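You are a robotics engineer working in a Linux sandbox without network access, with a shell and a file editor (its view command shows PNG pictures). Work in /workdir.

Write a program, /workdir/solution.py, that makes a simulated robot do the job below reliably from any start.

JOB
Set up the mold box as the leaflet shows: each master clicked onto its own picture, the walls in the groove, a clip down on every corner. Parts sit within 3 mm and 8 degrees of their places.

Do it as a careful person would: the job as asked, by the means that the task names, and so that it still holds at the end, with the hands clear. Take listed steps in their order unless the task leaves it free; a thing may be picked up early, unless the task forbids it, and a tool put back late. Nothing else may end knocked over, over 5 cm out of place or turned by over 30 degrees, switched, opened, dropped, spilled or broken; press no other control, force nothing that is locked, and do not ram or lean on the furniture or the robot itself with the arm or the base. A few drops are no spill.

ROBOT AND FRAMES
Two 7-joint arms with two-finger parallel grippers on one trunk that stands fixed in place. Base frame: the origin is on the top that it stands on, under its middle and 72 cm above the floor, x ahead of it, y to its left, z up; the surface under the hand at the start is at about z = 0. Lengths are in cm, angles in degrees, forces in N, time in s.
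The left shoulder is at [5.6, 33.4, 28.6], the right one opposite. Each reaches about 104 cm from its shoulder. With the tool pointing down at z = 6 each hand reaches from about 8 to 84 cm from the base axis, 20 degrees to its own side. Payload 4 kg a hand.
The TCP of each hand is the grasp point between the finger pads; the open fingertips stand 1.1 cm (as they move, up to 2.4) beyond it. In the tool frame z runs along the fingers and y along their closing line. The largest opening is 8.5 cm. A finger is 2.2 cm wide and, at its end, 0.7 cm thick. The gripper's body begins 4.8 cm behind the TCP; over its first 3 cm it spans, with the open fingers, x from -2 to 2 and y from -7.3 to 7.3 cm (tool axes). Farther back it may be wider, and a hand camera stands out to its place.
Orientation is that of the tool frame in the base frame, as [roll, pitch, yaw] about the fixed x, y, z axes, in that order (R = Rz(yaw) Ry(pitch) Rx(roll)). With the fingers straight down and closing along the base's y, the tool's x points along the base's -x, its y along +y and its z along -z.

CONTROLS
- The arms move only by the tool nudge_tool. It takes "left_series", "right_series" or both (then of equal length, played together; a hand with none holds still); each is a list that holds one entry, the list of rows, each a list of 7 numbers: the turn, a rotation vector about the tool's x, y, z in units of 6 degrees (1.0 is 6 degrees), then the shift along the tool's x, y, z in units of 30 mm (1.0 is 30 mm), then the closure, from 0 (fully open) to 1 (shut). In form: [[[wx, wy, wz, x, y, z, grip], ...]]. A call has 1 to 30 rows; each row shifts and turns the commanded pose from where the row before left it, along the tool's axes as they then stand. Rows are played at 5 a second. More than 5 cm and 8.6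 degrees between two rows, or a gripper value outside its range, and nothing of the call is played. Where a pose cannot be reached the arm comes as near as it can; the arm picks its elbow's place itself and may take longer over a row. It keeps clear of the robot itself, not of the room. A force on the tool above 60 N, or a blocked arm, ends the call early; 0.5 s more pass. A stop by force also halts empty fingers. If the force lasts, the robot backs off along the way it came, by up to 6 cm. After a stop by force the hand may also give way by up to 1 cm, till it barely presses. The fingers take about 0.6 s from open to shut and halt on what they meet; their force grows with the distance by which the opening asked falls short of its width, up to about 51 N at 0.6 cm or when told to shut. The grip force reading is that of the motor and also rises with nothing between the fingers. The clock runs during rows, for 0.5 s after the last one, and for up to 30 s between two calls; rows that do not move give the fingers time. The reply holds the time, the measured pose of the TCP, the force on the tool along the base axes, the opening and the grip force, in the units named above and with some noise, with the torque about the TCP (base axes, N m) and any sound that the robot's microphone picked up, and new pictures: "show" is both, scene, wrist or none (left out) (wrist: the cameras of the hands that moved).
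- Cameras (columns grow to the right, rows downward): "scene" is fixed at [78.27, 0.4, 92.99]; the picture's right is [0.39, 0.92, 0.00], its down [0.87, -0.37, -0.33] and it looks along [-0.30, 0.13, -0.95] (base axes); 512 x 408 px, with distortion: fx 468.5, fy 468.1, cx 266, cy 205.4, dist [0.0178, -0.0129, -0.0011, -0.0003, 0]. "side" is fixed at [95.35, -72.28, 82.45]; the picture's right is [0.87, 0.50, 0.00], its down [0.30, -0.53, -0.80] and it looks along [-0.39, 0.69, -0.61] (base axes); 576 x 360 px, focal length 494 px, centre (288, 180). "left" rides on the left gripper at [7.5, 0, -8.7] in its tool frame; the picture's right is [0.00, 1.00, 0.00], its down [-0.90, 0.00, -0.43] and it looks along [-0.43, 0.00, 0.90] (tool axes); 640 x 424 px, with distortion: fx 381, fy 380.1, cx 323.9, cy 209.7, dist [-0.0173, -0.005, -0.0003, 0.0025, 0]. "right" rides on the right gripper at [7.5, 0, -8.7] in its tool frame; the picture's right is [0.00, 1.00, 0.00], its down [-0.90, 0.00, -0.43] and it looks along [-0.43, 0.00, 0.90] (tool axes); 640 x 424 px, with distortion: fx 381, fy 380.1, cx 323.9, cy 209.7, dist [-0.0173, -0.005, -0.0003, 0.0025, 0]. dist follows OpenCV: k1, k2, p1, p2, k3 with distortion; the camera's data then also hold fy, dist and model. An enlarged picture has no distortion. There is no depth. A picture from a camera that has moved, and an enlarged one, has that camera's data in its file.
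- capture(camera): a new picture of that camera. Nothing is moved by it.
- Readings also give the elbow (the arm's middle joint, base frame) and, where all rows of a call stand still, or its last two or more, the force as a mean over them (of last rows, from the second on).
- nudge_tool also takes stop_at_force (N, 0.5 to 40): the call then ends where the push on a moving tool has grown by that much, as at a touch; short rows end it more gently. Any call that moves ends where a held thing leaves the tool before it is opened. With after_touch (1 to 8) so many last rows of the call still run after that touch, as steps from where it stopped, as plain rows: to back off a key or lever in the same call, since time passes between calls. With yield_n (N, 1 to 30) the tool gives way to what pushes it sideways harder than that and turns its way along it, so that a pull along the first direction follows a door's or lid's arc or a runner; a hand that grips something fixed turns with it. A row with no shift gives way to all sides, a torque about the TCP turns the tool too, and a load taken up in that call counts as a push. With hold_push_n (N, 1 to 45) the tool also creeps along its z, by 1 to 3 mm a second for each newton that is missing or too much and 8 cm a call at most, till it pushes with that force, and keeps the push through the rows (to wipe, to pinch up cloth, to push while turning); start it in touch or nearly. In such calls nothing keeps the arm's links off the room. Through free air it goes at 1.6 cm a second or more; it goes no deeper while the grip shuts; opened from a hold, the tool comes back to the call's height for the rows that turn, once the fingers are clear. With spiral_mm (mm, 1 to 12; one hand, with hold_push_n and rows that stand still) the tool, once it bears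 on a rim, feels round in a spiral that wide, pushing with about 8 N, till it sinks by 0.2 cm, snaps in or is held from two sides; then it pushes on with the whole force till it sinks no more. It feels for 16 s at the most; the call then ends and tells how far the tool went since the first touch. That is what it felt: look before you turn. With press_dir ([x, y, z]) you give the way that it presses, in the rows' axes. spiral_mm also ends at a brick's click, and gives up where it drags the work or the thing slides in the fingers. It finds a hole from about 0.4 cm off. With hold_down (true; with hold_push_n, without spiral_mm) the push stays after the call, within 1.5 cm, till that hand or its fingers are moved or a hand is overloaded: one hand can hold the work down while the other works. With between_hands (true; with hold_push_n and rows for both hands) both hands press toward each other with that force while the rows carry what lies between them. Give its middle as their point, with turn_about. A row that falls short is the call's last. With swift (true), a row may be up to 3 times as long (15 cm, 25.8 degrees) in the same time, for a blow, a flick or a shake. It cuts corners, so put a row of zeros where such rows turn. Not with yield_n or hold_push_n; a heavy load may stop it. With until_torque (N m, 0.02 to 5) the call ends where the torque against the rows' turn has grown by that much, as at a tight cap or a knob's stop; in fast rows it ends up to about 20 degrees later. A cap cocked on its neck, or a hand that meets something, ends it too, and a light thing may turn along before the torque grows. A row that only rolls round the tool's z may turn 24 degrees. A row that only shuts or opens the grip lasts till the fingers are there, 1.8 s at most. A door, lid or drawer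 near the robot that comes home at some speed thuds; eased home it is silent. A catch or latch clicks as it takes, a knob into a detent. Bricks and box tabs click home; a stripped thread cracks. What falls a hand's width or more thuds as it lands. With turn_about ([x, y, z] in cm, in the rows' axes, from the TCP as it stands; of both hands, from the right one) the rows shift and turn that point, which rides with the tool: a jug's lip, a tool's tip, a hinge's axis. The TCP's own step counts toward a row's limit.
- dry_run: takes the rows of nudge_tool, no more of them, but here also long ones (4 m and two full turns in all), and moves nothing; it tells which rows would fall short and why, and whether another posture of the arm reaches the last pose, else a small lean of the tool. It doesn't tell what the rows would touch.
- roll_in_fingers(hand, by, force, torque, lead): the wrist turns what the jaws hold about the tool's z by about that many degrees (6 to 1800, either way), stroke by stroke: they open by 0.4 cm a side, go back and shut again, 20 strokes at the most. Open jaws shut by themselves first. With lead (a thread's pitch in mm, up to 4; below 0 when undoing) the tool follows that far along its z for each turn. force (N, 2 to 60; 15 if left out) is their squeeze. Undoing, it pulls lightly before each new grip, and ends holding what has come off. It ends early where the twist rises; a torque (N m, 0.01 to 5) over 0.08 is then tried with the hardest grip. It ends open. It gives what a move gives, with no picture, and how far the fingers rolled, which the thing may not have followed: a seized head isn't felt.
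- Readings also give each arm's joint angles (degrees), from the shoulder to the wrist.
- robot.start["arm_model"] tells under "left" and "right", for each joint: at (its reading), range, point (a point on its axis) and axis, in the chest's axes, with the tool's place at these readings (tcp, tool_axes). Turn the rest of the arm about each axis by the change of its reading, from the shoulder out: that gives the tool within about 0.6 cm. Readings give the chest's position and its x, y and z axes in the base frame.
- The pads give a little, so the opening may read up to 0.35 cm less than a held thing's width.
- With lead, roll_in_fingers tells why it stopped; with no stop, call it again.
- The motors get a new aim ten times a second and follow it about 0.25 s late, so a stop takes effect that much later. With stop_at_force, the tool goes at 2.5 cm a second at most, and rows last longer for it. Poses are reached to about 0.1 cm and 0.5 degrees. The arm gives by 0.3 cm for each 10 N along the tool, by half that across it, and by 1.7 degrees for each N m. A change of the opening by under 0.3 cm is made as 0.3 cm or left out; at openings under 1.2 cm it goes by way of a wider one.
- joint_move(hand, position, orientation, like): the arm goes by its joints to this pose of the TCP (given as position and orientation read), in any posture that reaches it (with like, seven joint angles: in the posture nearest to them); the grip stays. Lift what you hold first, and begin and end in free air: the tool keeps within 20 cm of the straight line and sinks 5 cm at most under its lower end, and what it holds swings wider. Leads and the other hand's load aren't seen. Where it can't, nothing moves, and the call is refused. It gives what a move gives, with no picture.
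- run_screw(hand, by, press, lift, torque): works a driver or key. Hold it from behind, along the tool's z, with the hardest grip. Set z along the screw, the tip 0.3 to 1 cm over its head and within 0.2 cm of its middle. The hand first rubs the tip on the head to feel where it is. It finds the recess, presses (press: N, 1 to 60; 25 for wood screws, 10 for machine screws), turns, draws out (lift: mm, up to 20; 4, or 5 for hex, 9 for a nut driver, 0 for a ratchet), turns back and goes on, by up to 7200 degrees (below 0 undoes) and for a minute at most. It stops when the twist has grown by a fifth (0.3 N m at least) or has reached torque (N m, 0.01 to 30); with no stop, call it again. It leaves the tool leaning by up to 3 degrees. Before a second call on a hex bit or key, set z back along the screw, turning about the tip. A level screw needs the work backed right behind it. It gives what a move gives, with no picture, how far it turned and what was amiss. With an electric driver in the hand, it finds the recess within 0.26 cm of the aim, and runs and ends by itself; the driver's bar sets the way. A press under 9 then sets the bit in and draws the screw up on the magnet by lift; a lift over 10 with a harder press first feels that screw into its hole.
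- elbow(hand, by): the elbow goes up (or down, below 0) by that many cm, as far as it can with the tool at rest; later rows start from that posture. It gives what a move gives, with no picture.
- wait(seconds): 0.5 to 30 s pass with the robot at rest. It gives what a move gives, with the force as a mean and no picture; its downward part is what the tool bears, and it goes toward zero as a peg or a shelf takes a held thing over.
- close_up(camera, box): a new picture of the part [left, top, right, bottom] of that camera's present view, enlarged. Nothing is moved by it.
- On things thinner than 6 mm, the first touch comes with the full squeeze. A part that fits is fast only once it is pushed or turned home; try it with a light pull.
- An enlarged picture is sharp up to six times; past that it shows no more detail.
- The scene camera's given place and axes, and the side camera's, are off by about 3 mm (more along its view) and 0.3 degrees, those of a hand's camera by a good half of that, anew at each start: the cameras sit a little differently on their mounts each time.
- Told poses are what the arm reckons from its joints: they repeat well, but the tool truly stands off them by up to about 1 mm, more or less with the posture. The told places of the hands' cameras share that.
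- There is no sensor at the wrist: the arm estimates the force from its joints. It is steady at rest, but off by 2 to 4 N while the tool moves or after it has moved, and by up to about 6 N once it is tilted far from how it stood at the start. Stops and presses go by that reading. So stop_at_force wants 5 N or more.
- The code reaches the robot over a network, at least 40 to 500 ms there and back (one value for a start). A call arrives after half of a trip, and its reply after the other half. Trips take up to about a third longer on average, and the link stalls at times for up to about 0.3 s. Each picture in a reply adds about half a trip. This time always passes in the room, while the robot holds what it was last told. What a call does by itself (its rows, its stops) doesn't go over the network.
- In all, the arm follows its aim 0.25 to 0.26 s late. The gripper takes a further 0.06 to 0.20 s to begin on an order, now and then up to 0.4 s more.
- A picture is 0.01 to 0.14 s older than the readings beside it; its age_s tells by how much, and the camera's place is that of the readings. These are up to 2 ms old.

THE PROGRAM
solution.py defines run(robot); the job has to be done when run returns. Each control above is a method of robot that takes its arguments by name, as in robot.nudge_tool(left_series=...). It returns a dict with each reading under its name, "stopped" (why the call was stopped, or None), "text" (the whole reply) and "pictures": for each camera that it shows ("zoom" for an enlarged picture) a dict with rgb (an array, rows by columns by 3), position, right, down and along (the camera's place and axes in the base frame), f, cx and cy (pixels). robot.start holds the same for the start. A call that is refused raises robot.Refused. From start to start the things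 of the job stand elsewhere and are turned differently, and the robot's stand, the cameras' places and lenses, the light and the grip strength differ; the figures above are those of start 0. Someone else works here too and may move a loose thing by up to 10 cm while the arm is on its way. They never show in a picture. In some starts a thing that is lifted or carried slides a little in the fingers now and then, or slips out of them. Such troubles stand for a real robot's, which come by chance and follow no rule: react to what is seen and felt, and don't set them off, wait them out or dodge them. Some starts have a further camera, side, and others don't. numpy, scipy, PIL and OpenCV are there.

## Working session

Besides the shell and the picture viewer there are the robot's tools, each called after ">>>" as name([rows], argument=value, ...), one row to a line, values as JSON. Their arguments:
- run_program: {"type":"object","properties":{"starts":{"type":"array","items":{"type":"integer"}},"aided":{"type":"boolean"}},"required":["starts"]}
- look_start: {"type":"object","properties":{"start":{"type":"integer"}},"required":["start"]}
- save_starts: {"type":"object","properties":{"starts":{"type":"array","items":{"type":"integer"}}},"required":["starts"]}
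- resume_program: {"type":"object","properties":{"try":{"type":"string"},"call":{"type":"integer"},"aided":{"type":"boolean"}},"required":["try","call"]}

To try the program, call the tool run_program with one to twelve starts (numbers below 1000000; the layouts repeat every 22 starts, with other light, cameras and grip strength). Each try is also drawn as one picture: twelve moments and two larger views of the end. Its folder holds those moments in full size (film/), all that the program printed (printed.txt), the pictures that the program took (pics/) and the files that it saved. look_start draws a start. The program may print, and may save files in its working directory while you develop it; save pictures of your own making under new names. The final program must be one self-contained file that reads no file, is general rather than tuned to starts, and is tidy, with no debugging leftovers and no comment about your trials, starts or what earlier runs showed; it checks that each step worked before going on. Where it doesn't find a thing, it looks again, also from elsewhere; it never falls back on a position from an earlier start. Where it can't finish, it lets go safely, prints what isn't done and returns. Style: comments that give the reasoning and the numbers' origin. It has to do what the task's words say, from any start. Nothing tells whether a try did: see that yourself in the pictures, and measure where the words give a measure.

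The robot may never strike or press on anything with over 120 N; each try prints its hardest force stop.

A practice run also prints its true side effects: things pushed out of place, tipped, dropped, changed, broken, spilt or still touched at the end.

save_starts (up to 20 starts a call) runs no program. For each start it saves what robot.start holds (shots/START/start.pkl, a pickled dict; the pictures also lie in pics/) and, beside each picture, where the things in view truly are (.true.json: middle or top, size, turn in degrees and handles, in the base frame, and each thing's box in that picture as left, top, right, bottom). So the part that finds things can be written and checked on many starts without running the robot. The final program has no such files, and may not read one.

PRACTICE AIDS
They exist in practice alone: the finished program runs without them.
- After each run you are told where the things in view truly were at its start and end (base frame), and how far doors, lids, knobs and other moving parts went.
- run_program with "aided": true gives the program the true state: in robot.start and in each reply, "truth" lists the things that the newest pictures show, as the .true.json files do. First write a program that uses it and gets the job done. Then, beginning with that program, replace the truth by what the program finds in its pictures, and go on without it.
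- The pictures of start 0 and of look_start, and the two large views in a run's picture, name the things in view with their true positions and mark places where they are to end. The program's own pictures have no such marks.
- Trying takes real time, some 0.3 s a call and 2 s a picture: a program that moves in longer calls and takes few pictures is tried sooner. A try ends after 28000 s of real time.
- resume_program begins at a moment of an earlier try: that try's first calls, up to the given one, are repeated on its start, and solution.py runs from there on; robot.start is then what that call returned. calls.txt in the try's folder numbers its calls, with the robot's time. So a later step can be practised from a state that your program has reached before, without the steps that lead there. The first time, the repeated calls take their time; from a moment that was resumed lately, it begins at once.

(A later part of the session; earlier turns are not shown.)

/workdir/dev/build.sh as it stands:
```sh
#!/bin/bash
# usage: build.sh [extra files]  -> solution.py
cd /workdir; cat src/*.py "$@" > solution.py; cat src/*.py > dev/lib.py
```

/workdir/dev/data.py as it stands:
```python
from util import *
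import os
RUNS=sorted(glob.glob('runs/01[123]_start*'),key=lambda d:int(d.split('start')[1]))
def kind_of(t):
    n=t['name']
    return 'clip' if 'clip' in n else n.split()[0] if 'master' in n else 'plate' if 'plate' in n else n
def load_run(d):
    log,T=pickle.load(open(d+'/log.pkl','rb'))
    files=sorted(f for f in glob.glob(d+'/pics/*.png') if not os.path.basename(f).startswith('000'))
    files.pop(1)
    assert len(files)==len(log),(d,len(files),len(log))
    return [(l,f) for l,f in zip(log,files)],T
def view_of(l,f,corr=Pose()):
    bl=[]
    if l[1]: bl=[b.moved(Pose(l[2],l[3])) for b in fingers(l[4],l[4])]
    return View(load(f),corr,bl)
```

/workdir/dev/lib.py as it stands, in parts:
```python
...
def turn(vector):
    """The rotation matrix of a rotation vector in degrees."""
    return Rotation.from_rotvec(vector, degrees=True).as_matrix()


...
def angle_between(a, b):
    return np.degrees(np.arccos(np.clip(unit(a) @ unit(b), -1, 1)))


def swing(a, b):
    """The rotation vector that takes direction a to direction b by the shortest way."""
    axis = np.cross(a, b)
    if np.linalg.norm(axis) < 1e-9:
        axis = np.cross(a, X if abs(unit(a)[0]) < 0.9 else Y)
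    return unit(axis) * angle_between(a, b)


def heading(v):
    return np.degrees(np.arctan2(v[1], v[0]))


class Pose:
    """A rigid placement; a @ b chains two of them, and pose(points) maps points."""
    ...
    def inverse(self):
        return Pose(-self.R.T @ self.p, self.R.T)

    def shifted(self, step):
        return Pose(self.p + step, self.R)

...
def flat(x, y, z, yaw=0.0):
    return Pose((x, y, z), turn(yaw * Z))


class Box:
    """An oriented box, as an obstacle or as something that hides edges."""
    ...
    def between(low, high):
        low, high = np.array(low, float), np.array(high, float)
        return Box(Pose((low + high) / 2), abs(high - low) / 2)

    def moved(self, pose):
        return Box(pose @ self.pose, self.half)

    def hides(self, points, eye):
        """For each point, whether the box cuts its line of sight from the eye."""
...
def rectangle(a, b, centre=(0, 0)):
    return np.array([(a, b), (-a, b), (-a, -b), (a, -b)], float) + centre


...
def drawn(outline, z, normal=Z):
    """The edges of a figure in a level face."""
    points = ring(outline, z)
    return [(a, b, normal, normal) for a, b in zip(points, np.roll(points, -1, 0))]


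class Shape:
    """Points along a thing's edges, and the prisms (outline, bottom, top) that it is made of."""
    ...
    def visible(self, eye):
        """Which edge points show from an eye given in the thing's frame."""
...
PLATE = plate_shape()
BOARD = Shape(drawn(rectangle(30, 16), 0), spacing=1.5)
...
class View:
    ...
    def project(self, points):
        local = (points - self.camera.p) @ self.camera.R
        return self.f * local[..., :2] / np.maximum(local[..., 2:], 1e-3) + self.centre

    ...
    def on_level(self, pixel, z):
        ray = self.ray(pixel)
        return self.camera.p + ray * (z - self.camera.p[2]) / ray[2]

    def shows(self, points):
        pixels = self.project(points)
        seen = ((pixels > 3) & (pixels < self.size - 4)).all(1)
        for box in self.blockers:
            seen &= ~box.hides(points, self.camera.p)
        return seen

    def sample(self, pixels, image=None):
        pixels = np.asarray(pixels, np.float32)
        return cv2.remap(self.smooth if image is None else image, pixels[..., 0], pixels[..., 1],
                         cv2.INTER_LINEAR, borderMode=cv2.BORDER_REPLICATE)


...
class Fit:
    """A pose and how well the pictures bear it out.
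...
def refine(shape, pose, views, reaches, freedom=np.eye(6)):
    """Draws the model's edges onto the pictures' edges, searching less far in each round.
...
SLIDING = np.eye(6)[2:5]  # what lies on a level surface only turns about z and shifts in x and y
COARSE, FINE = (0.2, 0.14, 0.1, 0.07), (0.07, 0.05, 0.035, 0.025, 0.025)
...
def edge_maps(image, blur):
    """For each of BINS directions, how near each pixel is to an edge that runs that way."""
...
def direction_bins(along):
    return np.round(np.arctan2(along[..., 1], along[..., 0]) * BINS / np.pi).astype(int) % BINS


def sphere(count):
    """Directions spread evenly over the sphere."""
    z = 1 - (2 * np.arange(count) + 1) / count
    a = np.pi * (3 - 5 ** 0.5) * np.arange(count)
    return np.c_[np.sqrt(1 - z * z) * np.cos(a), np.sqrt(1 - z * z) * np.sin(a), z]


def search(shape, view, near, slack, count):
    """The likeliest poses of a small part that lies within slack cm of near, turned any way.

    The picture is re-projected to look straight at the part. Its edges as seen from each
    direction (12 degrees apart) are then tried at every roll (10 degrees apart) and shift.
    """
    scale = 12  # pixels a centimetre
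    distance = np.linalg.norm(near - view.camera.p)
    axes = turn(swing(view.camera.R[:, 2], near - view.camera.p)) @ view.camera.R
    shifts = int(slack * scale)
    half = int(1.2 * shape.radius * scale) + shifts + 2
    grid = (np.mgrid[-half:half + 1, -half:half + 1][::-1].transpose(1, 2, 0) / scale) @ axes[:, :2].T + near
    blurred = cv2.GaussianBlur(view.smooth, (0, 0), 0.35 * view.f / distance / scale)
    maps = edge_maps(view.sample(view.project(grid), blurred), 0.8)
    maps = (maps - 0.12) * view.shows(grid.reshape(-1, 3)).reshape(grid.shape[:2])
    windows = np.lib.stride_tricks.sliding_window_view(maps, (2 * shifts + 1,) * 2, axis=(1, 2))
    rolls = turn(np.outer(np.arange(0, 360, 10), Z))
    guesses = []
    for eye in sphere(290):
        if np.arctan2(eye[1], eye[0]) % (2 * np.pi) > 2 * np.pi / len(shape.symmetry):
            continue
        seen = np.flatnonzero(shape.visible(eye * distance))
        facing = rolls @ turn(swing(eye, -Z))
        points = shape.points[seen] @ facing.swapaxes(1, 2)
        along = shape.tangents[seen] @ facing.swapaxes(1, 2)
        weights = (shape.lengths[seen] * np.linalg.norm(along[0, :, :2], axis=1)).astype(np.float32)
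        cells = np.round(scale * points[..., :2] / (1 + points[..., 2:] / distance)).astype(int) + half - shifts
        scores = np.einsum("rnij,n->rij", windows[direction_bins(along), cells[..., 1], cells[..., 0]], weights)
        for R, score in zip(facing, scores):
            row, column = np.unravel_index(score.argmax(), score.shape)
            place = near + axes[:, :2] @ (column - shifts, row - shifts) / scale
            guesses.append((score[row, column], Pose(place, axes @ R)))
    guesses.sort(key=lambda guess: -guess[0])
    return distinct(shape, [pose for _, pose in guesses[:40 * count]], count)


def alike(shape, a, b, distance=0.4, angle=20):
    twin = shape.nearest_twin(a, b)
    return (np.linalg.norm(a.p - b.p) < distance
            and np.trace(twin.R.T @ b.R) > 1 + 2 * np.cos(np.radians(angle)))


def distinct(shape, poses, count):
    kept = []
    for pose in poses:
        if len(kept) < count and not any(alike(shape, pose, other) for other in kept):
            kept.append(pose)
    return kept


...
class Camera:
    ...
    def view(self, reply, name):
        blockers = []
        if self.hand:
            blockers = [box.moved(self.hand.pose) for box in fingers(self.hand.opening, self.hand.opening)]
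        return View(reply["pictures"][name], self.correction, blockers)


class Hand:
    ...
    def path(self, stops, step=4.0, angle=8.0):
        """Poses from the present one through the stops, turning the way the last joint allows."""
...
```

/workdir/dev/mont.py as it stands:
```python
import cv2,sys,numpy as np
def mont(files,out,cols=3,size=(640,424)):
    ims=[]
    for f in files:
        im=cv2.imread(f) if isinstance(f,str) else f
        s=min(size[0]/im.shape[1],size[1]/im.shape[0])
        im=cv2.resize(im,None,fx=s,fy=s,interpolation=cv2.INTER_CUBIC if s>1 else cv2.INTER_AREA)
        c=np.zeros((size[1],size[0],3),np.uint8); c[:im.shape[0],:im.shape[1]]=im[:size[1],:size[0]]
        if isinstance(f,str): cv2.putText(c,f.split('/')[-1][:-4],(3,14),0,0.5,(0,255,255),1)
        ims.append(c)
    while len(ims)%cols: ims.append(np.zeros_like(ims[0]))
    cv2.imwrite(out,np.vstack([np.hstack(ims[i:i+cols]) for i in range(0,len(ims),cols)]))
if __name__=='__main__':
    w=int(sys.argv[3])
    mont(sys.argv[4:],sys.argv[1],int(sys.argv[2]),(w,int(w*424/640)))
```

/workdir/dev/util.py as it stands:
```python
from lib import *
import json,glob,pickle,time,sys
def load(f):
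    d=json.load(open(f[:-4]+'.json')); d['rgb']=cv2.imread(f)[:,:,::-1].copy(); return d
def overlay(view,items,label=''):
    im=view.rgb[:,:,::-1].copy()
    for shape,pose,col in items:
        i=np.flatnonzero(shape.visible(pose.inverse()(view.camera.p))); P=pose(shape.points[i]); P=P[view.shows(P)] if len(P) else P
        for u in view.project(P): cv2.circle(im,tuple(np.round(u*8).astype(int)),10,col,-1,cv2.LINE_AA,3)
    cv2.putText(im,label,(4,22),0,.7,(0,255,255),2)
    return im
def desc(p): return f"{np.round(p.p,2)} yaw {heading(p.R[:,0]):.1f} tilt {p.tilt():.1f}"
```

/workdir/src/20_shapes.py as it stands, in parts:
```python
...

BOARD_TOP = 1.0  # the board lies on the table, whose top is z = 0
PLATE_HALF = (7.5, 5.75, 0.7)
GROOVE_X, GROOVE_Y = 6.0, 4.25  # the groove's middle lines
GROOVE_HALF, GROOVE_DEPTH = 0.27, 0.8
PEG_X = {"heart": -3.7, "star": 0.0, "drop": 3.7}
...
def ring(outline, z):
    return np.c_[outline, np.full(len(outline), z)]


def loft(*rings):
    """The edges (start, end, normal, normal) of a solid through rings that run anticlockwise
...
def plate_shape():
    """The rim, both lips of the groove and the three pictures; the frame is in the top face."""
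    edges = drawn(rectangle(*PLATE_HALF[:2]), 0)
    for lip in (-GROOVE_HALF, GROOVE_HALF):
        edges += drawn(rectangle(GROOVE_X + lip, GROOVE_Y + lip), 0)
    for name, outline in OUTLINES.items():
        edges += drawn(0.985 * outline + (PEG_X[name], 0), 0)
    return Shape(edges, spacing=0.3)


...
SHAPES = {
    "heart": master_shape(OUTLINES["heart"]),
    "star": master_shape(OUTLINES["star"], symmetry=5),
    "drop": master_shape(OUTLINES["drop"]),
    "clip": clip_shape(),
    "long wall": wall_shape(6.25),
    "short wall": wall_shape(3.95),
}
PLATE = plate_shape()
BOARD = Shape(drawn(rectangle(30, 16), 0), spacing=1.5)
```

View /workdir/view/a.png

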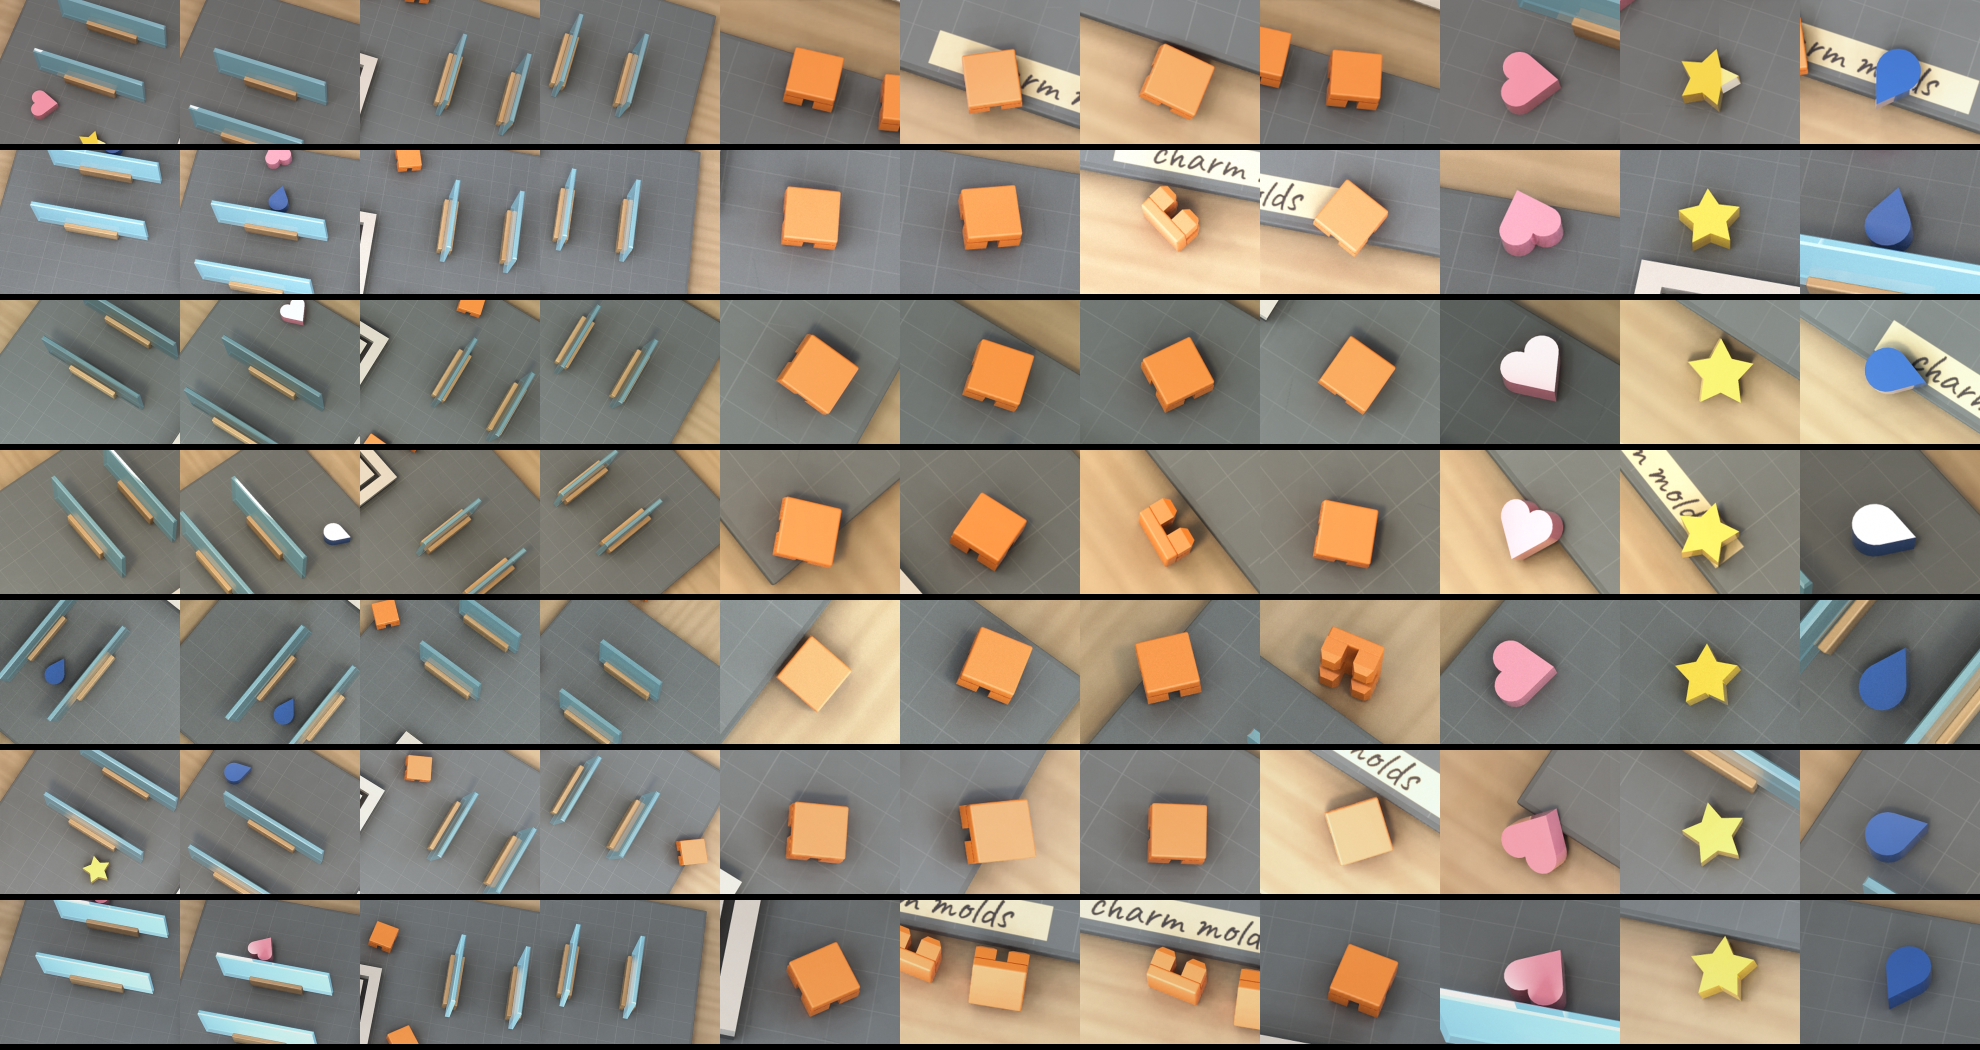

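View /workdir/view/b.png

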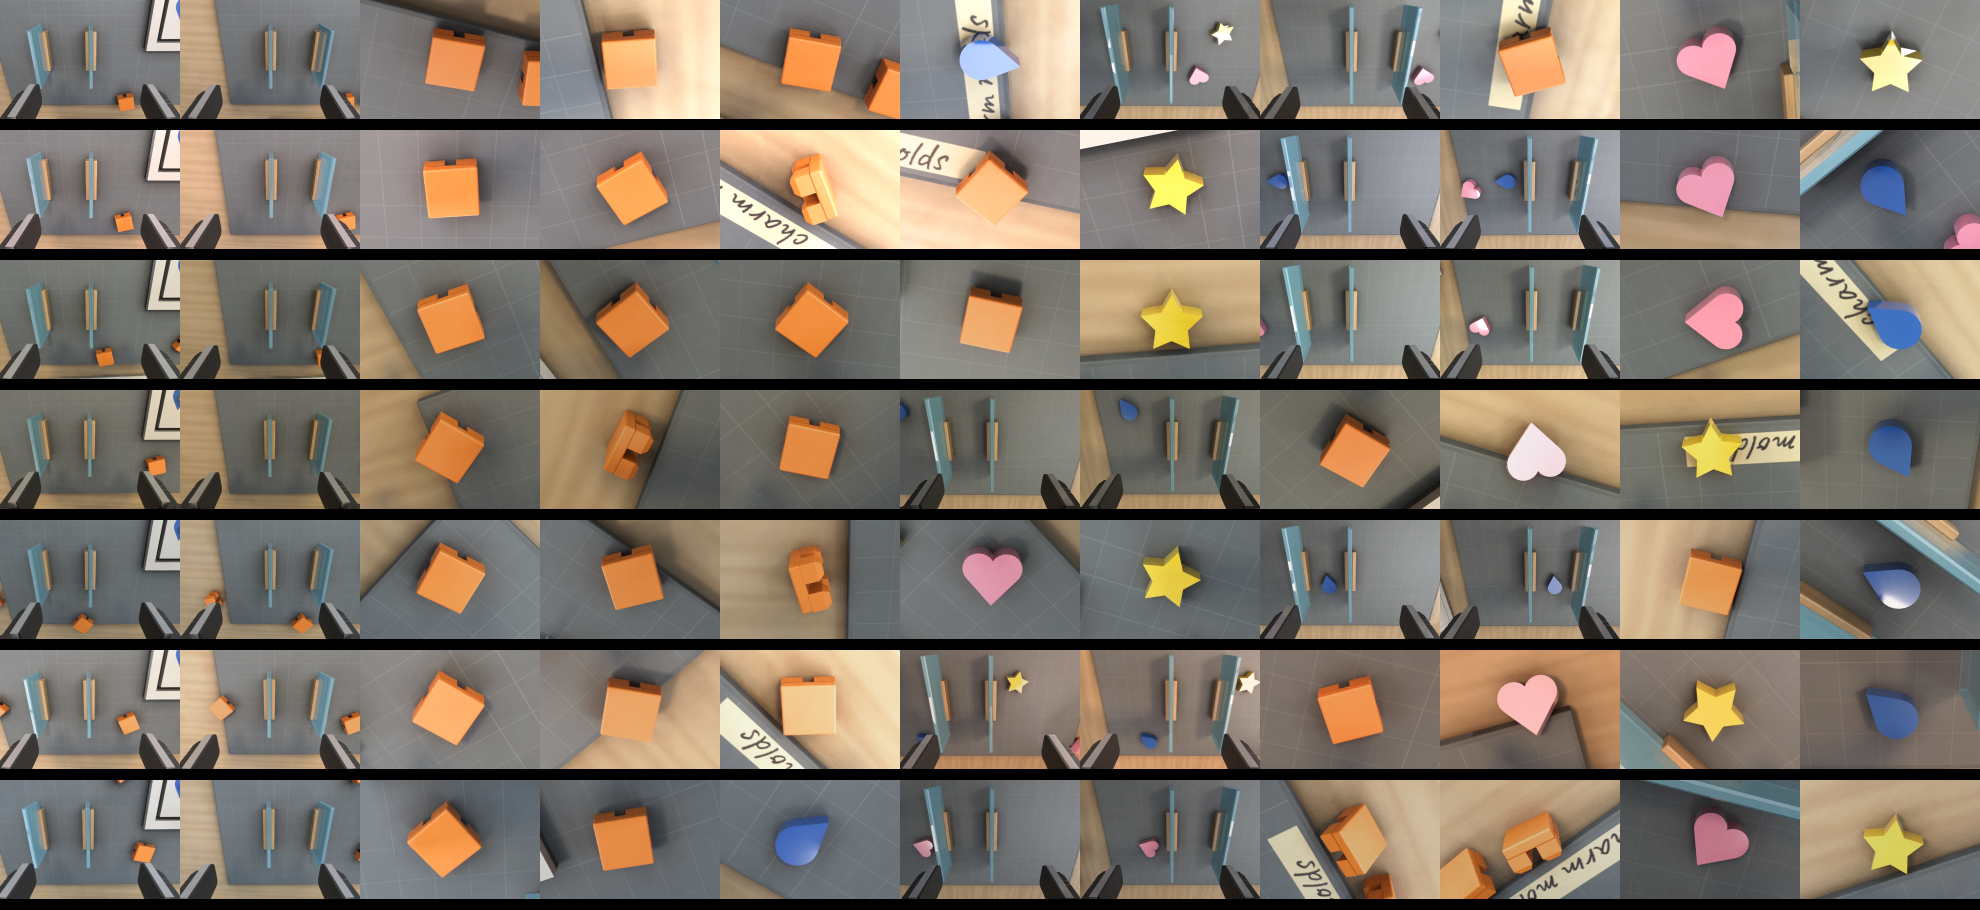

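```bash
cd /workdir; python - <<'E'
s=open('src/30_vision.py').read()
a=s.index("def search(shape"); b=s.index("def alike(")
s=s[:a]+'''def search(shape, view, near, slack, count):
    """The likeliest poses of a part that lies within slack cm of near, turned any way.

    The picture is re-projected to look straight at the part. Its edges as seen from each
    direction (12 degrees apart) are then tried at every roll and shift.
    """
    scale, roll = (12, 10) if shape.radius < 3 else (5, 5)  # pixels a centimetre; degrees
    distance = np.linalg.norm(near - view.camera.p)
    axes = turn(swing(view.camera.R[:, 2], near - view.camera.p)) @ view.camera.R
    shifts = int(slack * scale)
    half = int(1.2 * shape.radius * scale) + shifts + 2
    grid = (np.mgrid[-half:half + 1, -half:half + 1][::-1].transpose(1, 2, 0) / scale) @ axes[:, :2].T + near
    blurred = cv2.GaussianBlur(view.smooth, (0, 0), 0.35 * view.f / distance / scale)
    maps = edge_maps(view.sample(view.project(grid), blurred), 0.8)
    maps = (maps - 0.12) * view.shows(grid.reshape(-1, 3)).reshape(grid.shape[:2])
    windows = np.lib.stride_tricks.sliding_window_view(maps, (2 * shifts + 1,) * 2, axis=(1, 2))
    rolls = turn(np.outer(np.arange(0, 360, roll), Z))
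    guesses = []
    for eye in sphere(290):
        if np.arctan2(eye[1], eye[0]) % (2 * np.pi) > 2 * np.pi / len(shape.symmetry):
            continue
        seen = np.flatnonzero(shape.visible(eye * distance))
        facing = rolls @ turn(swing(eye, -Z))
        points = shape.points[seen] @ facing.swapaxes(1, 2)
        along = shape.tangents[seen] @ facing.swapaxes(1, 2)
        weights = (shape.lengths[seen] * np.linalg.norm(along[0, :, :2], axis=1)).astype(np.float32)
        cells = np.round(scale * points[..., :2] / (1 + points[..., 2:] / distance)).astype(int) + half - shifts
        cells = np.clip(cells, 0, windows.shape[1] - 1)
        scores = np.einsum("rnij,n->rij", windows[direction_bins(along), cells[..., 1], cells[..., 0]], weights)
        scores = scores.reshape(len(rolls), -1)
        guesses += zip(scores.max(1), scores.argmax(1), facing)
    guesses.sort(key=lambda guess: -guess[0])
    poses = [Pose(near + axes[:, :2] @ (np.array(divmod(shift, 2 * shifts + 1)[::-1]) - shifts) / scale, axes @ R)
             for _, shift, R in guesses[:40 * count]]
    return distinct(shape, poses, count)


def scan(view, image, inside, outside, places, yaws):
    """Of the level poses on a grid, the one in which the image is evenly high at the inside
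    points and evenly low at the outside ones."""
    best = []
    for yaw in yaws:
        values = []
        for points in (inside, outside):
            points = places[:, None] + points @ turn(yaw * Z).T
            hidden = ~view.shows(points.reshape(-1, 3)).reshape(points.shape[:2])
            values.append(np.ma.array(view.sample(view.project(points), image), mask=hidden))
        high, low = values
        scores = (high.mean(1) - low.mean(1) - (high.std(1) + low.std(1)) / 2) * high.count(1) ** 0.3
        best.append((scores.filled(-1e9).max(), yaw, scores.filled(-1e9).argmax()))
    _, yaw, index = max(best)
    return flat(*places[index], yaw)


def lattice(xs, ys, z):
    return np.array([(x, y, z) for x in xs for y in ys])


def border(a, b, z=0.0, spacing=2.0):
    """Points along a level rectangle."""
    return Shape(drawn(rectangle(a, b), z), spacing=spacing).points


'''+s[b:]
open('src/30_vision.py','w').write(s)
E
cat > dev/t3.py <<'E'
from data import *
from mont import mont
import lib
LEAN=Pose(R=turn(-27*X))
def find_plate(v):
    white=v.smooth.min(2)
    inside=np.vstack([border(6.9,5.15),border(4.8,3.0)])
    return scan(v,white,inside,border(9.2,7.4),lattice(np.arange(20,75,.7),np.arange(-40,40,.7),2.4),np.arange(0,180,6))
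def find_board(v,plate):
    grey=v.smooth[...,2]/(v.smooth[...,0]+1)
    steps=np.arange(-6,6.1,.5); yaw=heading(plate.R[:,0])
    b=scan(v,grey,border(29.3,15.3),border(31,17),lattice(steps,steps,0)+[*plate.p[:2],1],yaw+np.arange(-15,16))
    return refine(BOARD,b,[v],(.5,.4,.3,.2,.2),SLIDING)
def find_leaflet(v,board):
    white=cv2.morphologyEx(v.smooth.min(2),cv2.MORPH_CLOSE,np.ones((5,5)))
    def pts(a,low): return LEAN(np.array([(x,0,low) for x in np.linspace(-a,a,16)]+[(s*a,0,z) for s in(-1,1) for z in np.arange(2,16,1.5)]))
    return scan(v,white,pts(20.3,.7),pts(22,-1),board(lattice(np.arange(-22,22,.7),np.arange(15,34,.7),-1)),heading(board.R[:,0])+np.arange(-16,17,2))
ims=[]
for d in RUNS:
    L,T=load_run(d); v=view_of(*L[0]); t0=time.time()
    p=find_plate(v); t1=time.time()
    z=[view_of(l,f) for l,f in L if l[0][0]=='scene' and kind_of(l[0][1])=='plate'][0]
    fits=sorted([Fit(PLATE,refine(PLATE,p@flat(0,0,0,a),[z],(.6,.4,.3)+COARSE+FINE,SLIDING),[z]) for a in(0,180)],key=lambda f:-f.merit)
    p=fits[0].pose; b=find_board(v,p); t2=time.time(); lf=find_leaflet(v,b); t3=time.time()
    tp=[t for t in T if 'plate' in t['name']][0]; tl=[t for t in T if 'leaflet' in t['name']][0]
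    print(d[-2:],np.round(p.p-tp['centre'],1)[:2],round(heading(p.R[:,0])-tp['yaw'],1),[round(f.quality,2) for f in fits],'board',desc(p.inverse()@b)[:30],round(Fit(BOARD,b,[v],.2).quality,2),'leaf',np.round(flat(*tl['centre'],tl['yaw']).inverse()(lf.p),1)[:2],round(heading(lf.R[:,0])-tl['yaw']),f'{t1-t0:.1f} {t2-t1:.1f} {t3-t2:.1f}')
E
dev/build.sh; PYTHONPATH=dev:$PYTHONPATH python dev/t3.py
```

```text
40 [-0.6  0.9] 0.2 [np.float64(0.85), np.float64(0.73)] board [-0.09  0.71 -1.4 ] yaw 0.1 ti 0.67 leaf [ 0. -8.] -2 2.1 0.4 0.2
41 [-0.5 -0.1] 0.1 [np.float64(0.97), np.float64(0.84)] board [-0.08  1.03 -1.4 ] yaw 0.1 ti 0.78 leaf [-0.4 -8.5] -1 2.0 0.3 0.2
42 [-0.3 -0.6] 0.0 [np.float64(0.98), np.float64(0.84)] board [-0.02  0.93 -1.4 ] yaw -0.0 t 0.85 leaf [-0.3 -9. ] 0 1.9 0.3 0.2
43 [-0.6  0.1] 0.3 [np.float64(0.78), np.float64(0.66)] board [-0.09  1.02 -1.4 ] yaw 0.4 ti 0.71 leaf [-0.3 -8.4] -1 1.8 0.3 0.2
44 [0.8 0.5] 0.0 [np.float64(0.86), np.float64(0.73)] board [ 0.15  1.   -1.4 ] yaw -0.0 t 0.87 leaf [  0.1 -10.5] 0 1.9 0.3 0.2
45 [ 0. -0.] -0.2 [np.float64(0.89), np.float64(0.76)] board [ 0.04  1.   -1.4 ] yaw -0.0 t 0.88 leaf [-0.  -9.7] 0 1.8 0.3 0.2
46 [0.4 0.5] 0.3 [np.float64(0.97), np.float64(0.84)] board [ 0.11  0.81 -1.4 ] yaw -0.0 t 0.88 leaf [-0.2 -9.4] -1 1.8 0.3 0.2
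47 [ 0.3 -0. ] 0.1 [np.float64(0.99), np.float64(0.86)] board [ 0.07  0.76 -1.4 ] yaw -0.1 t 0.87 leaf [ 0.  -9.5] -1 1.8 0.3 0.2
48 [-0.3 -0.3] 0.1 [np.float64(0.98), np.float64(0.86)] board [ 0.01  1.07 -1.4 ] yaw 0.0 ti 0.81 leaf [-0.9 -8.8] -1 1.8 0.3 0.2
49 [0.1 0.1] -0.1 [np.float64(0.85), np.float64(0.72)] board [-0.1   1.01 -1.4 ] yaw 0.0 ti 0.81 leaf [ 0.2 -9.6] -1 1.9 0.3 0.2
50 [ 0.  -0.4] -0.1 [np.float64(0.97), np.float64(0.85)] board [-0.04  0.78 -1.4 ] yaw 0.0 ti 0.86 leaf [-0.3 -9.9] -1 1.8 0.3 0.2
51 [-0.3 -0.3] 0.0 [np.float64(0.85), np.float64(0.71)] board [-0.12  1.2  -1.4 ] yaw -0.1 t 0.71 leaf [-0.8 -8.8] 0 1.9 0.3 0.2
52 [-0.1  0.1] -0.1 [np.float64(0.92), np.float64(0.55)] board [ 0.02  0.93 -1.4 ] yaw 0.0 ti 0.82 leaf [ 0.1 -9. ] -1 1.8 0.3 0.2
53 [-0.2 -0.2] 0.2 [np.float64(0.91), np.float64(0.79)] board [ 0.05  0.89 -1.4 ] yaw -0.0 t 0.91 leaf [-0.6 -9.2] -1 1.8 0.3 0.2
54 [0.6 0. ] 0.1 [np.float64(0.98), np.float64(0.86)] board [ 0.07  0.96 -1.4 ] yaw -0.1 t 0.88 leaf [-0.4 -9.8] 0 1.9 0.4 0.2
55 [-0.3 -0.2] -0.2 [np.float64(0.86), np.float64(0.74)] board [ 0.09  0.88 -1.4 ] yaw 0.0 ti 0.7 leaf [-0.5 -8.7] -1 2.0 0.4 0.2
56 [-0.1  0.1] -0.2 [np.float64(0.95), np.float64(0.82)] board [-0.12  1.07 -1.4 ] yaw -0.1 t 0.8 leaf [ 0.1 -8.9] 0 2.0 0.3 0.2
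57 [-0.2  0.1] 0.3 [np.float64(0.69), np.float64(0.58)] board [ 0.2   0.81 -1.4 ] yaw 0.0 ti 0.59 leaf [-0.7 -9. ] -1 1.9 0.3 0.2
58 [0.3 0.2] 0.1 [np.float64(0.93), np.float64(0.8)] board [-0.07  0.7  -1.4 ] yaw -0.0 t 0.68 leaf [ 0.1 -8.8] -1 1.9 0.3 0.2
59 [0.2 0.3] 0.1 [np.float64(0.87), np.float64(0.75)] board [ 0.15  1.03 -1.4 ] yaw -0.0 t 0.87 leaf [ 0.5 -9.4] 0 1.9 0.3 0.2
60 [-0.5  0.3] 0.1 [np.float64(0.86), np.float64(0.73)] board [-0.04  1.01 -1.4 ] yaw 0.3 ti 0.77 leaf [ 0.7 -8.5] -1 1.9 0.3 0.2
61 [0.3 0.2] -0.5 [np.float64(0.98), np.float64(0.56)] board [ 0.02  0.85 -1.4 ] yaw -0.1 t 0.9 leaf [ 0.1 -9.2] -3 1.7 0.3 0.2
65 [ 0.5 -0.7] -0.3 [np.float64(0.97), np.float64(0.84)] board [-0.03  0.85 -1.4 ] yaw 0.1 ti 0.93 leaf [-0.8 -9.5] -2 1.8 0.3 0.2
```

```bash
cd /workdir; python - <<'E'
s=open('src/20_shapes.py').read()
s=s.replace('''BOARD = Shape(drawn(rectangle(30, 16), 0), spacing=1.5)''','''BOARD = Shape(loft(*[ring(rectangle(*BOARD_HALF), z) for z in (-BOARD_TOP, 0)]), spacing=1.5)''')
s=s.replace('''BOARD_TOP = 1.0  # the board lies on the table, whose top is z = 0
PLATE_HALF = (7.5, 5.75, 0.7)
''','''BOARD_HALF, BOARD_TOP = (30, 16), 1.0  # the board lies on the table, whose top is z = 0
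PLATE_HALF, PLATE_TOP = (7.5, 5.75), 2.4
''').replace("PLATE_HALF[:2]","PLATE_HALF")
open('src/20_shapes.py','w').write(s)
E
cat > src/50_bench.py <<'E'

# ---------------------------------------------------------------------------------- bench

KIT = {"star": 1, "heart": 1, "drop": 1, "long wall": 2, "short wall": 2, "clip": 4}
WALLS = ("long wall", "short wall")
SMALL_PARTS = ("star", "heart", "drop", "clip")
HUES = (-12, 25, 55, 222)  # pink, orange, yellow and blue, where the board is grey
LEAFLET_LEAN = Pose(R=turn(-27 * X))  # about its lower edge, which is the x axis of its frame
LEAFLET = Box.between((-21.5, -0.8, 0), (21.5, 1.5, 30.2)).moved(LEAFLET_LEAN)


class Part:
    def __init__(self, kind, pose):
        self.kind, self.shape, self.pose = kind, SHAPES[kind], pose
        self.seat = None  # its pose in the plate's frame, once it is in place


class Bench:
    """Where the things on the table are believed to be."""

    def __init__(self):
        self.plate = self.board = self.leaflet = None
        self.parts, self.holders = [], []

    def ground(self, points):
        """The height of plate, board or table under the points; rims count for the lower one."""
        heights = np.zeros(len(points))
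        for pose, half, top in ((self.board, BOARD_HALF, BOARD_TOP), (self.plate, PLATE_HALF, PLATE_TOP)):
            heights[(abs(pose.inverse()(points)[:, :2]) < np.subtract(half, 0.5)).all(1)] = top
        return heights

    def hover(self, shape, pose):
        """How far the part is above the ground."""
        corners = pose(shape.corners)
        return (corners[:, 2] - self.ground(corners)).min()

    def grounded(self, shape, pose, eye):
        """The pose slid along the line of sight until the part touches the ground."""
        ray = pose.p - eye
        for _ in range(2):
            pose = pose.shifted(-ray * self.hover(shape, pose) / ray[2])
        return pose

    def locate(self, shape, views, guesses):
        """The best fit near any of the guesses, for a part that rests on something.

        A picture tells a part's distance only to about 2 %. Within that the part is taken to
        touch the ground, and to lie flat unless a tilted pose fits clearly better.
        """
        eye, fits = views[-1].camera.p, []
        for guess in guesses:
            pose = refine(shape, guess, views, COARSE + FINE[:2])
            doubt = 0.15 + 0.025 * np.linalg.norm(pose.p - eye)
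            if abs(self.hover(shape, pose)) < doubt and len(views) == 1:
                pose = self.grounded(shape, pose, eye)
            fit = Fit(shape, refine(shape, pose, views, FINE[2:]), views)
            if -doubt < self.hover(shape, fit.pose) < doubt + 1.5:
                fits.append(fit)
            up = max((*pose.R.T, *-pose.R.T), key=lambda axis: axis[2])
            if angle_between(up, Z) < 25:
                level = self.grounded(shape, Pose(pose.p, turn(swing(up, Z)) @ pose.R), eye)
                fits.append(Fit(shape, refine(shape, level, views, COARSE[1:] + FINE, SLIDING), views))
                fits[-1].merit += 0.04 * fits[-1].length
        return max(fits, key=lambda fit: fit.merit, default=None)

    def spots(self, view):
        """Places in a wide picture that stand out from the surface around them, likeliest
        first, each with the kinds of part that it might be."""
        xs, ys = np.arange(-42, 42, 0.25), np.arange(-26, 26, 0.25)
        grid = self.board(lattice(xs, ys, 1.0))
        valid = view.shows(grid) & ~LEAFLET.moved(self.leaflet).hides(grid, view.camera.p)
        on_board = valid & (self.ground(grid) == BOARD_TOP)
        if on_board.sum() < 1000:
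            return []
        image = view.sample(view.project(grid).reshape(len(xs), len(ys), 2), view.rgb).astype(np.float32)
        image *= 100 / np.median(image.reshape(-1, 3)[on_board], axis=0)
        valid = cv2.erode(valid.reshape(image.shape[:2]).astype(np.uint8), np.ones((5, 5), np.uint8))
        grid = grid.reshape(image.shape)
        red, green, blue = np.moveaxis(image, 2, 0)
        teal = valid * (np.minimum(green, blue) - red - 0.5 * abs(blue - green) > 6)
        _, _, stats, middles = cv2.connectedComponentsWithStats(
            cv2.morphologyEx(teal.astype(np.uint8), cv2.MORPH_CLOSE, np.ones((5, 5), np.uint8)))
        found = [(1000 + area, view.on_level(view.project(grid[int(row), int(column)]), 3.4), WALLS)
                 for area, (column, row) in zip(stats[1:, 4], middles[1:]) if area > 25]
        # A median filter keeps the board's straight edges, but wipes out the parts.
        step = image - 2.0 * cv2.medianBlur(np.clip(image / 2, 0, 255).astype(np.uint8), 41)
        light = step.mean(2)
        salience = cv2.GaussianBlur(np.linalg.norm(step - light[..., None], axis=2)
                                    + 0.25 * np.maximum(light, 0), (0, 0), 3.0) * valid
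        hue, saturation, _ = np.moveaxis(cv2.cvtColor(cv2.GaussianBlur(image, (0, 0), 2), cv2.COLOR_RGB2HSV), 2, 0)
        for index in map(tuple, np.argwhere((salience == cv2.dilate(salience, np.ones((9, 9)))) & (salience > 5))):
            off = abs((np.subtract(HUES, hue[index]) + 180) % 360 - 180).min()
            found.append((salience[index] * (0.3 + saturation[index] * (off < 25)), grid[index], SMALL_PARTS))
        self.dbg = image, salience, teal
        return [spot[1:] for spot in sorted(found, key=lambda spot: -spot[0])]
E
cat > dev/t4.py <<'E'
from data import *
from mont import mont
src=open('dev/t3.py').read(); exec(src[src.index('LEAN='):src.index('ims=[]')])
def bench_of(d):
    L,T=load_run(d); v=view_of(*L[0]); c=d+'/bench.pkl'
    if not os.path.exists(c):
        p=find_plate(v); z=[view_of(l,f) for l,f in L if l[0][0]=='scene' and kind_of(l[0][1])=='plate'][0]
        p=max([Fit(PLATE,refine(PLATE,p@flat(0,0,0,a),[z],(.6,.4,.3)+COARSE+FINE,SLIDING),[z]) for a in(0,180)],key=lambda f:f.merit).pose
        tp=[t for t in T if 'plate' in t['name']][0]; fix=flat(*tp['centre'][:2],2.4,tp['yaw'])@p.inverse()
        corr=v.told.inverse()@fix@v.told; p=fix@p; v=view_of(*L[0],corr)
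        b=find_board(v,p); pickle.dump([(x.p,x.R) for x in (corr,p,b,find_leaflet(v,b))],open(c,'wb'))
    B=Bench(); corr,B.plate,B.board,B.leaflet=[Pose(*x) for x in pickle.load(open(c,'rb'))]
    return B,corr,L,T
if __name__=='__main__':
  ims=[]
  for d in RUNS:
    B,corr,L,T=bench_of(d); v=view_of(*L[0],corr); t0=time.time()
    S=B.spots(v); out=[]
    pegs=B.plate([(x,0,0) for x in PEG_X.values()])
    S=[s for s in S if s[1]==WALLS or B.ground(s[0][None])[0]<2]
    for t in T:
        k=kind_of(t)
        if k in KIT:
            c=[(np.linalg.norm(s[0][:2]-t['centre'][:2]),i) for i,s in enumerate(S) if k in s[1]]; e,i=min(c); out.append(f'{k[:2]}{i}:{e:.1f}')
    print(d[-2:],len(S),sum(s[1]==WALLS for s in S),' '.join(out),f'{time.time()-t0:.1f}',np.round((B.plate.inverse()@B.board).p[:2],2))
    im,sal,teal=B.dbg
    ims.append(np.vstack([np.clip(im,0,255)[:,:,::-1].transpose(1,0,2),np.dstack([teal*200,np.clip(sal*4,0,255),np.clip(sal*4,0,255)]).transpose(1,0,2)]).astype(np.uint8))
  mont(ims[:],'view/a.png',8,(250,310))
E
dev/build.sh; PYTHONPATH=dev:$PYTHONPATH python dev/t4.py
```

```text
40 64 4 lo3:0.8 lo0:0.3 sh2:0.2 sh1:0.3 cl8:0.3 cl5:0.1 cl7:0.2 cl4:0.2 he10:0.2 st6:0.3 dr9:0.3 0.0 [0.1  0.78]
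41 44 4 lo1:0.2 lo0:0.3 sh3:0.4 sh2:0.5 cl4:0.1 cl8:0.1 cl7:0.4 cl5:0.0 he10:0.3 st6:0.2 dr9:0.2 0.0 [-0.08  0.91]
42 54 4 lo1:0.9 lo0:0.4 sh3:0.1 sh2:0.1 cl5:0.1 cl4:0.1 cl6:0.2 cl9:0.2 he8:0.3 st15:0.4 dr7:0.4 0.1 [-0.02  0.93]
43 55 4 lo1:0.3 lo0:0.4 sh3:0.6 sh2:0.3 cl5:0.3 cl4:0.2 cl8:0.3 cl7:0.2 he10:0.2 st6:0.1 dr9:0.1 0.0 [-0.09  0.8 ]
44 44 4 lo1:0.3 lo0:0.2 sh3:0.4 sh2:0.1 cl5:0.1 cl7:0.4 cl4:0.1 cl6:0.2 he9:0.1 st8:0.1 dr10:0.3 0.0 [0.15 1.02]
45 60 4 lo1:0.4 lo0:0.2 sh3:0.6 sh2:0.4 cl5:0.2 cl6:0.1 cl7:0.1 cl4:0.0 he11:0.4 st8:0.2 dr9:0.7 0.0 [0.04 1.01]
46 50 4 lo1:0.6 lo0:0.4 sh3:2.8 sh2:0.9 cl4:0.1 cl22:0.4 cl5:0.3 cl8:0.4 he9:0.3 st7:0.1 dr6:0.4 0.0 [0.11 0.97]
47 49 4 lo1:0.3 lo0:0.3 sh3:3.7 sh2:0.6 cl4:0.2 cl8:0.7 cl9:0.1 cl5:0.2 he10:0.3 st6:0.2 dr7:0.1 0.0 [0.07 0.9 ]
48 56 4 lo1:0.2 lo0:0.2 sh3:0.6 sh2:0.4 cl5:0.1 cl4:0.1 cl10:0.1 cl7:0.4 he8:0.5 st6:0.1 dr9:2.4 0.0 [0.01 0.96]
49 48 4 lo1:0.0 lo0:0.3 sh3:0.3 sh2:0.2 cl4:0.0 cl5:0.2 cl6:0.2 cl13:0.2 he19:0.4 st16:0.1 dr7:0.5 0.0 [-0.11  0.82]
50 55 4 lo1:0.1 lo0:0.1 sh3:0.1 sh2:0.4 cl5:0.2 cl6:0.2 cl4:0.2 cl8:0.4 he15:0.2 st7:0.3 dr10:0.2 0.0 [-0.04  0.9 ]
51 49 4 lo1:0.7 lo0:0.4 sh3:3.6 sh2:1.4 cl7:0.1 cl6:0.0 cl5:0.2 cl4:0.1 he8:0.3 st10:0.2 dr9:0.3 0.0 [0.1  0.82]
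52 43 4 lo1:0.6 lo0:0.5 sh3:1.1 sh2:0.3 cl6:0.1 cl5:0.1 cl4:0.1 cl7:0.2 he21:0.3 st9:0.4 dr8:0.2 0.0 [0.02 0.95]
53 40 4 lo1:0.2 lo0:0.2 sh3:0.1 sh2:0.2 cl8:0.6 cl6:0.1 cl5:0.1 cl4:0.2 he10:0.6 st7:0.3 dr9:0.1 0.0 [0.05 0.94]
54 47 4 lo1:0.5 lo0:0.1 sh2:1.0 sh3:3.7 cl7:0.3 cl4:0.2 cl8:0.1 cl5:0.0 he11:0.1 st6:0.3 dr10:0.4 0.0 [0.08 0.96]
55 43 4 lo1:0.3 lo0:0.3 sh3:0.2 sh2:0.1 cl7:0.4 cl5:0.2 cl6:0.1 cl4:0.1 he9:0.3 st8:0.2 dr10:0.5 0.0 [0.09 0.89]
56 56 4 lo1:0.0 lo0:0.2 sh3:0.4 sh2:0.3 cl5:0.0 cl6:0.1 cl4:0.2 cl7:0.4 he9:0.2 st8:0.3 dr10:0.2 0.0 [-0.13  0.85]
57 50 4 lo3:0.1 lo0:0.5 sh2:0.5 sh1:0.4 cl8:0.3 cl6:0.1 cl5:0.1 cl7:0.2 he9:0.4 st4:0.3 dr10:0.6 0.0 [0.19 0.81]
58 57 4 lo1:0.4 lo0:0.5 sh3:0.8 sh2:0.5 cl4:0.2 cl6:0.2 cl5:0.2 cl10:0.2 he9:0.2 st7:0.2 dr8:0.2 0.0 [-0.06  0.93]
59 44 4 lo1:0.3 lo0:0.1 sh3:0.2 sh2:0.2 cl5:0.1 cl7:0.7 cl4:0.1 cl32:3.7 he9:0.5 st6:0.2 dr8:0.2 0.0 [0.14 1.04]
60 44 4 lo1:0.2 lo0:0.2 sh3:0.4 sh2:0.3 cl4:0.2 cl6:0.1 cl8:0.1 cl5:0.3 he10:0.3 st7:0.2 dr9:0.3 0.0 [-0.06  0.9 ]
61 60 4 lo1:0.2 lo0:0.1 sh3:0.6 sh2:0.3 cl5:0.1 cl8:0.2 cl10:0.1 cl4:0.1 he9:0.3 st6:0.5 dr7:0.3 0.0 [0.02 0.96]
65 49 4 lo1:0.3 lo0:0.1 sh3:0.4 sh2:0.1 cl4:0.1 cl5:0.3 cl8:0.5 cl7:0.3 he9:0.2 st6:0.4 dr10:0.3 0.0 [-0.03  0.93]
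```

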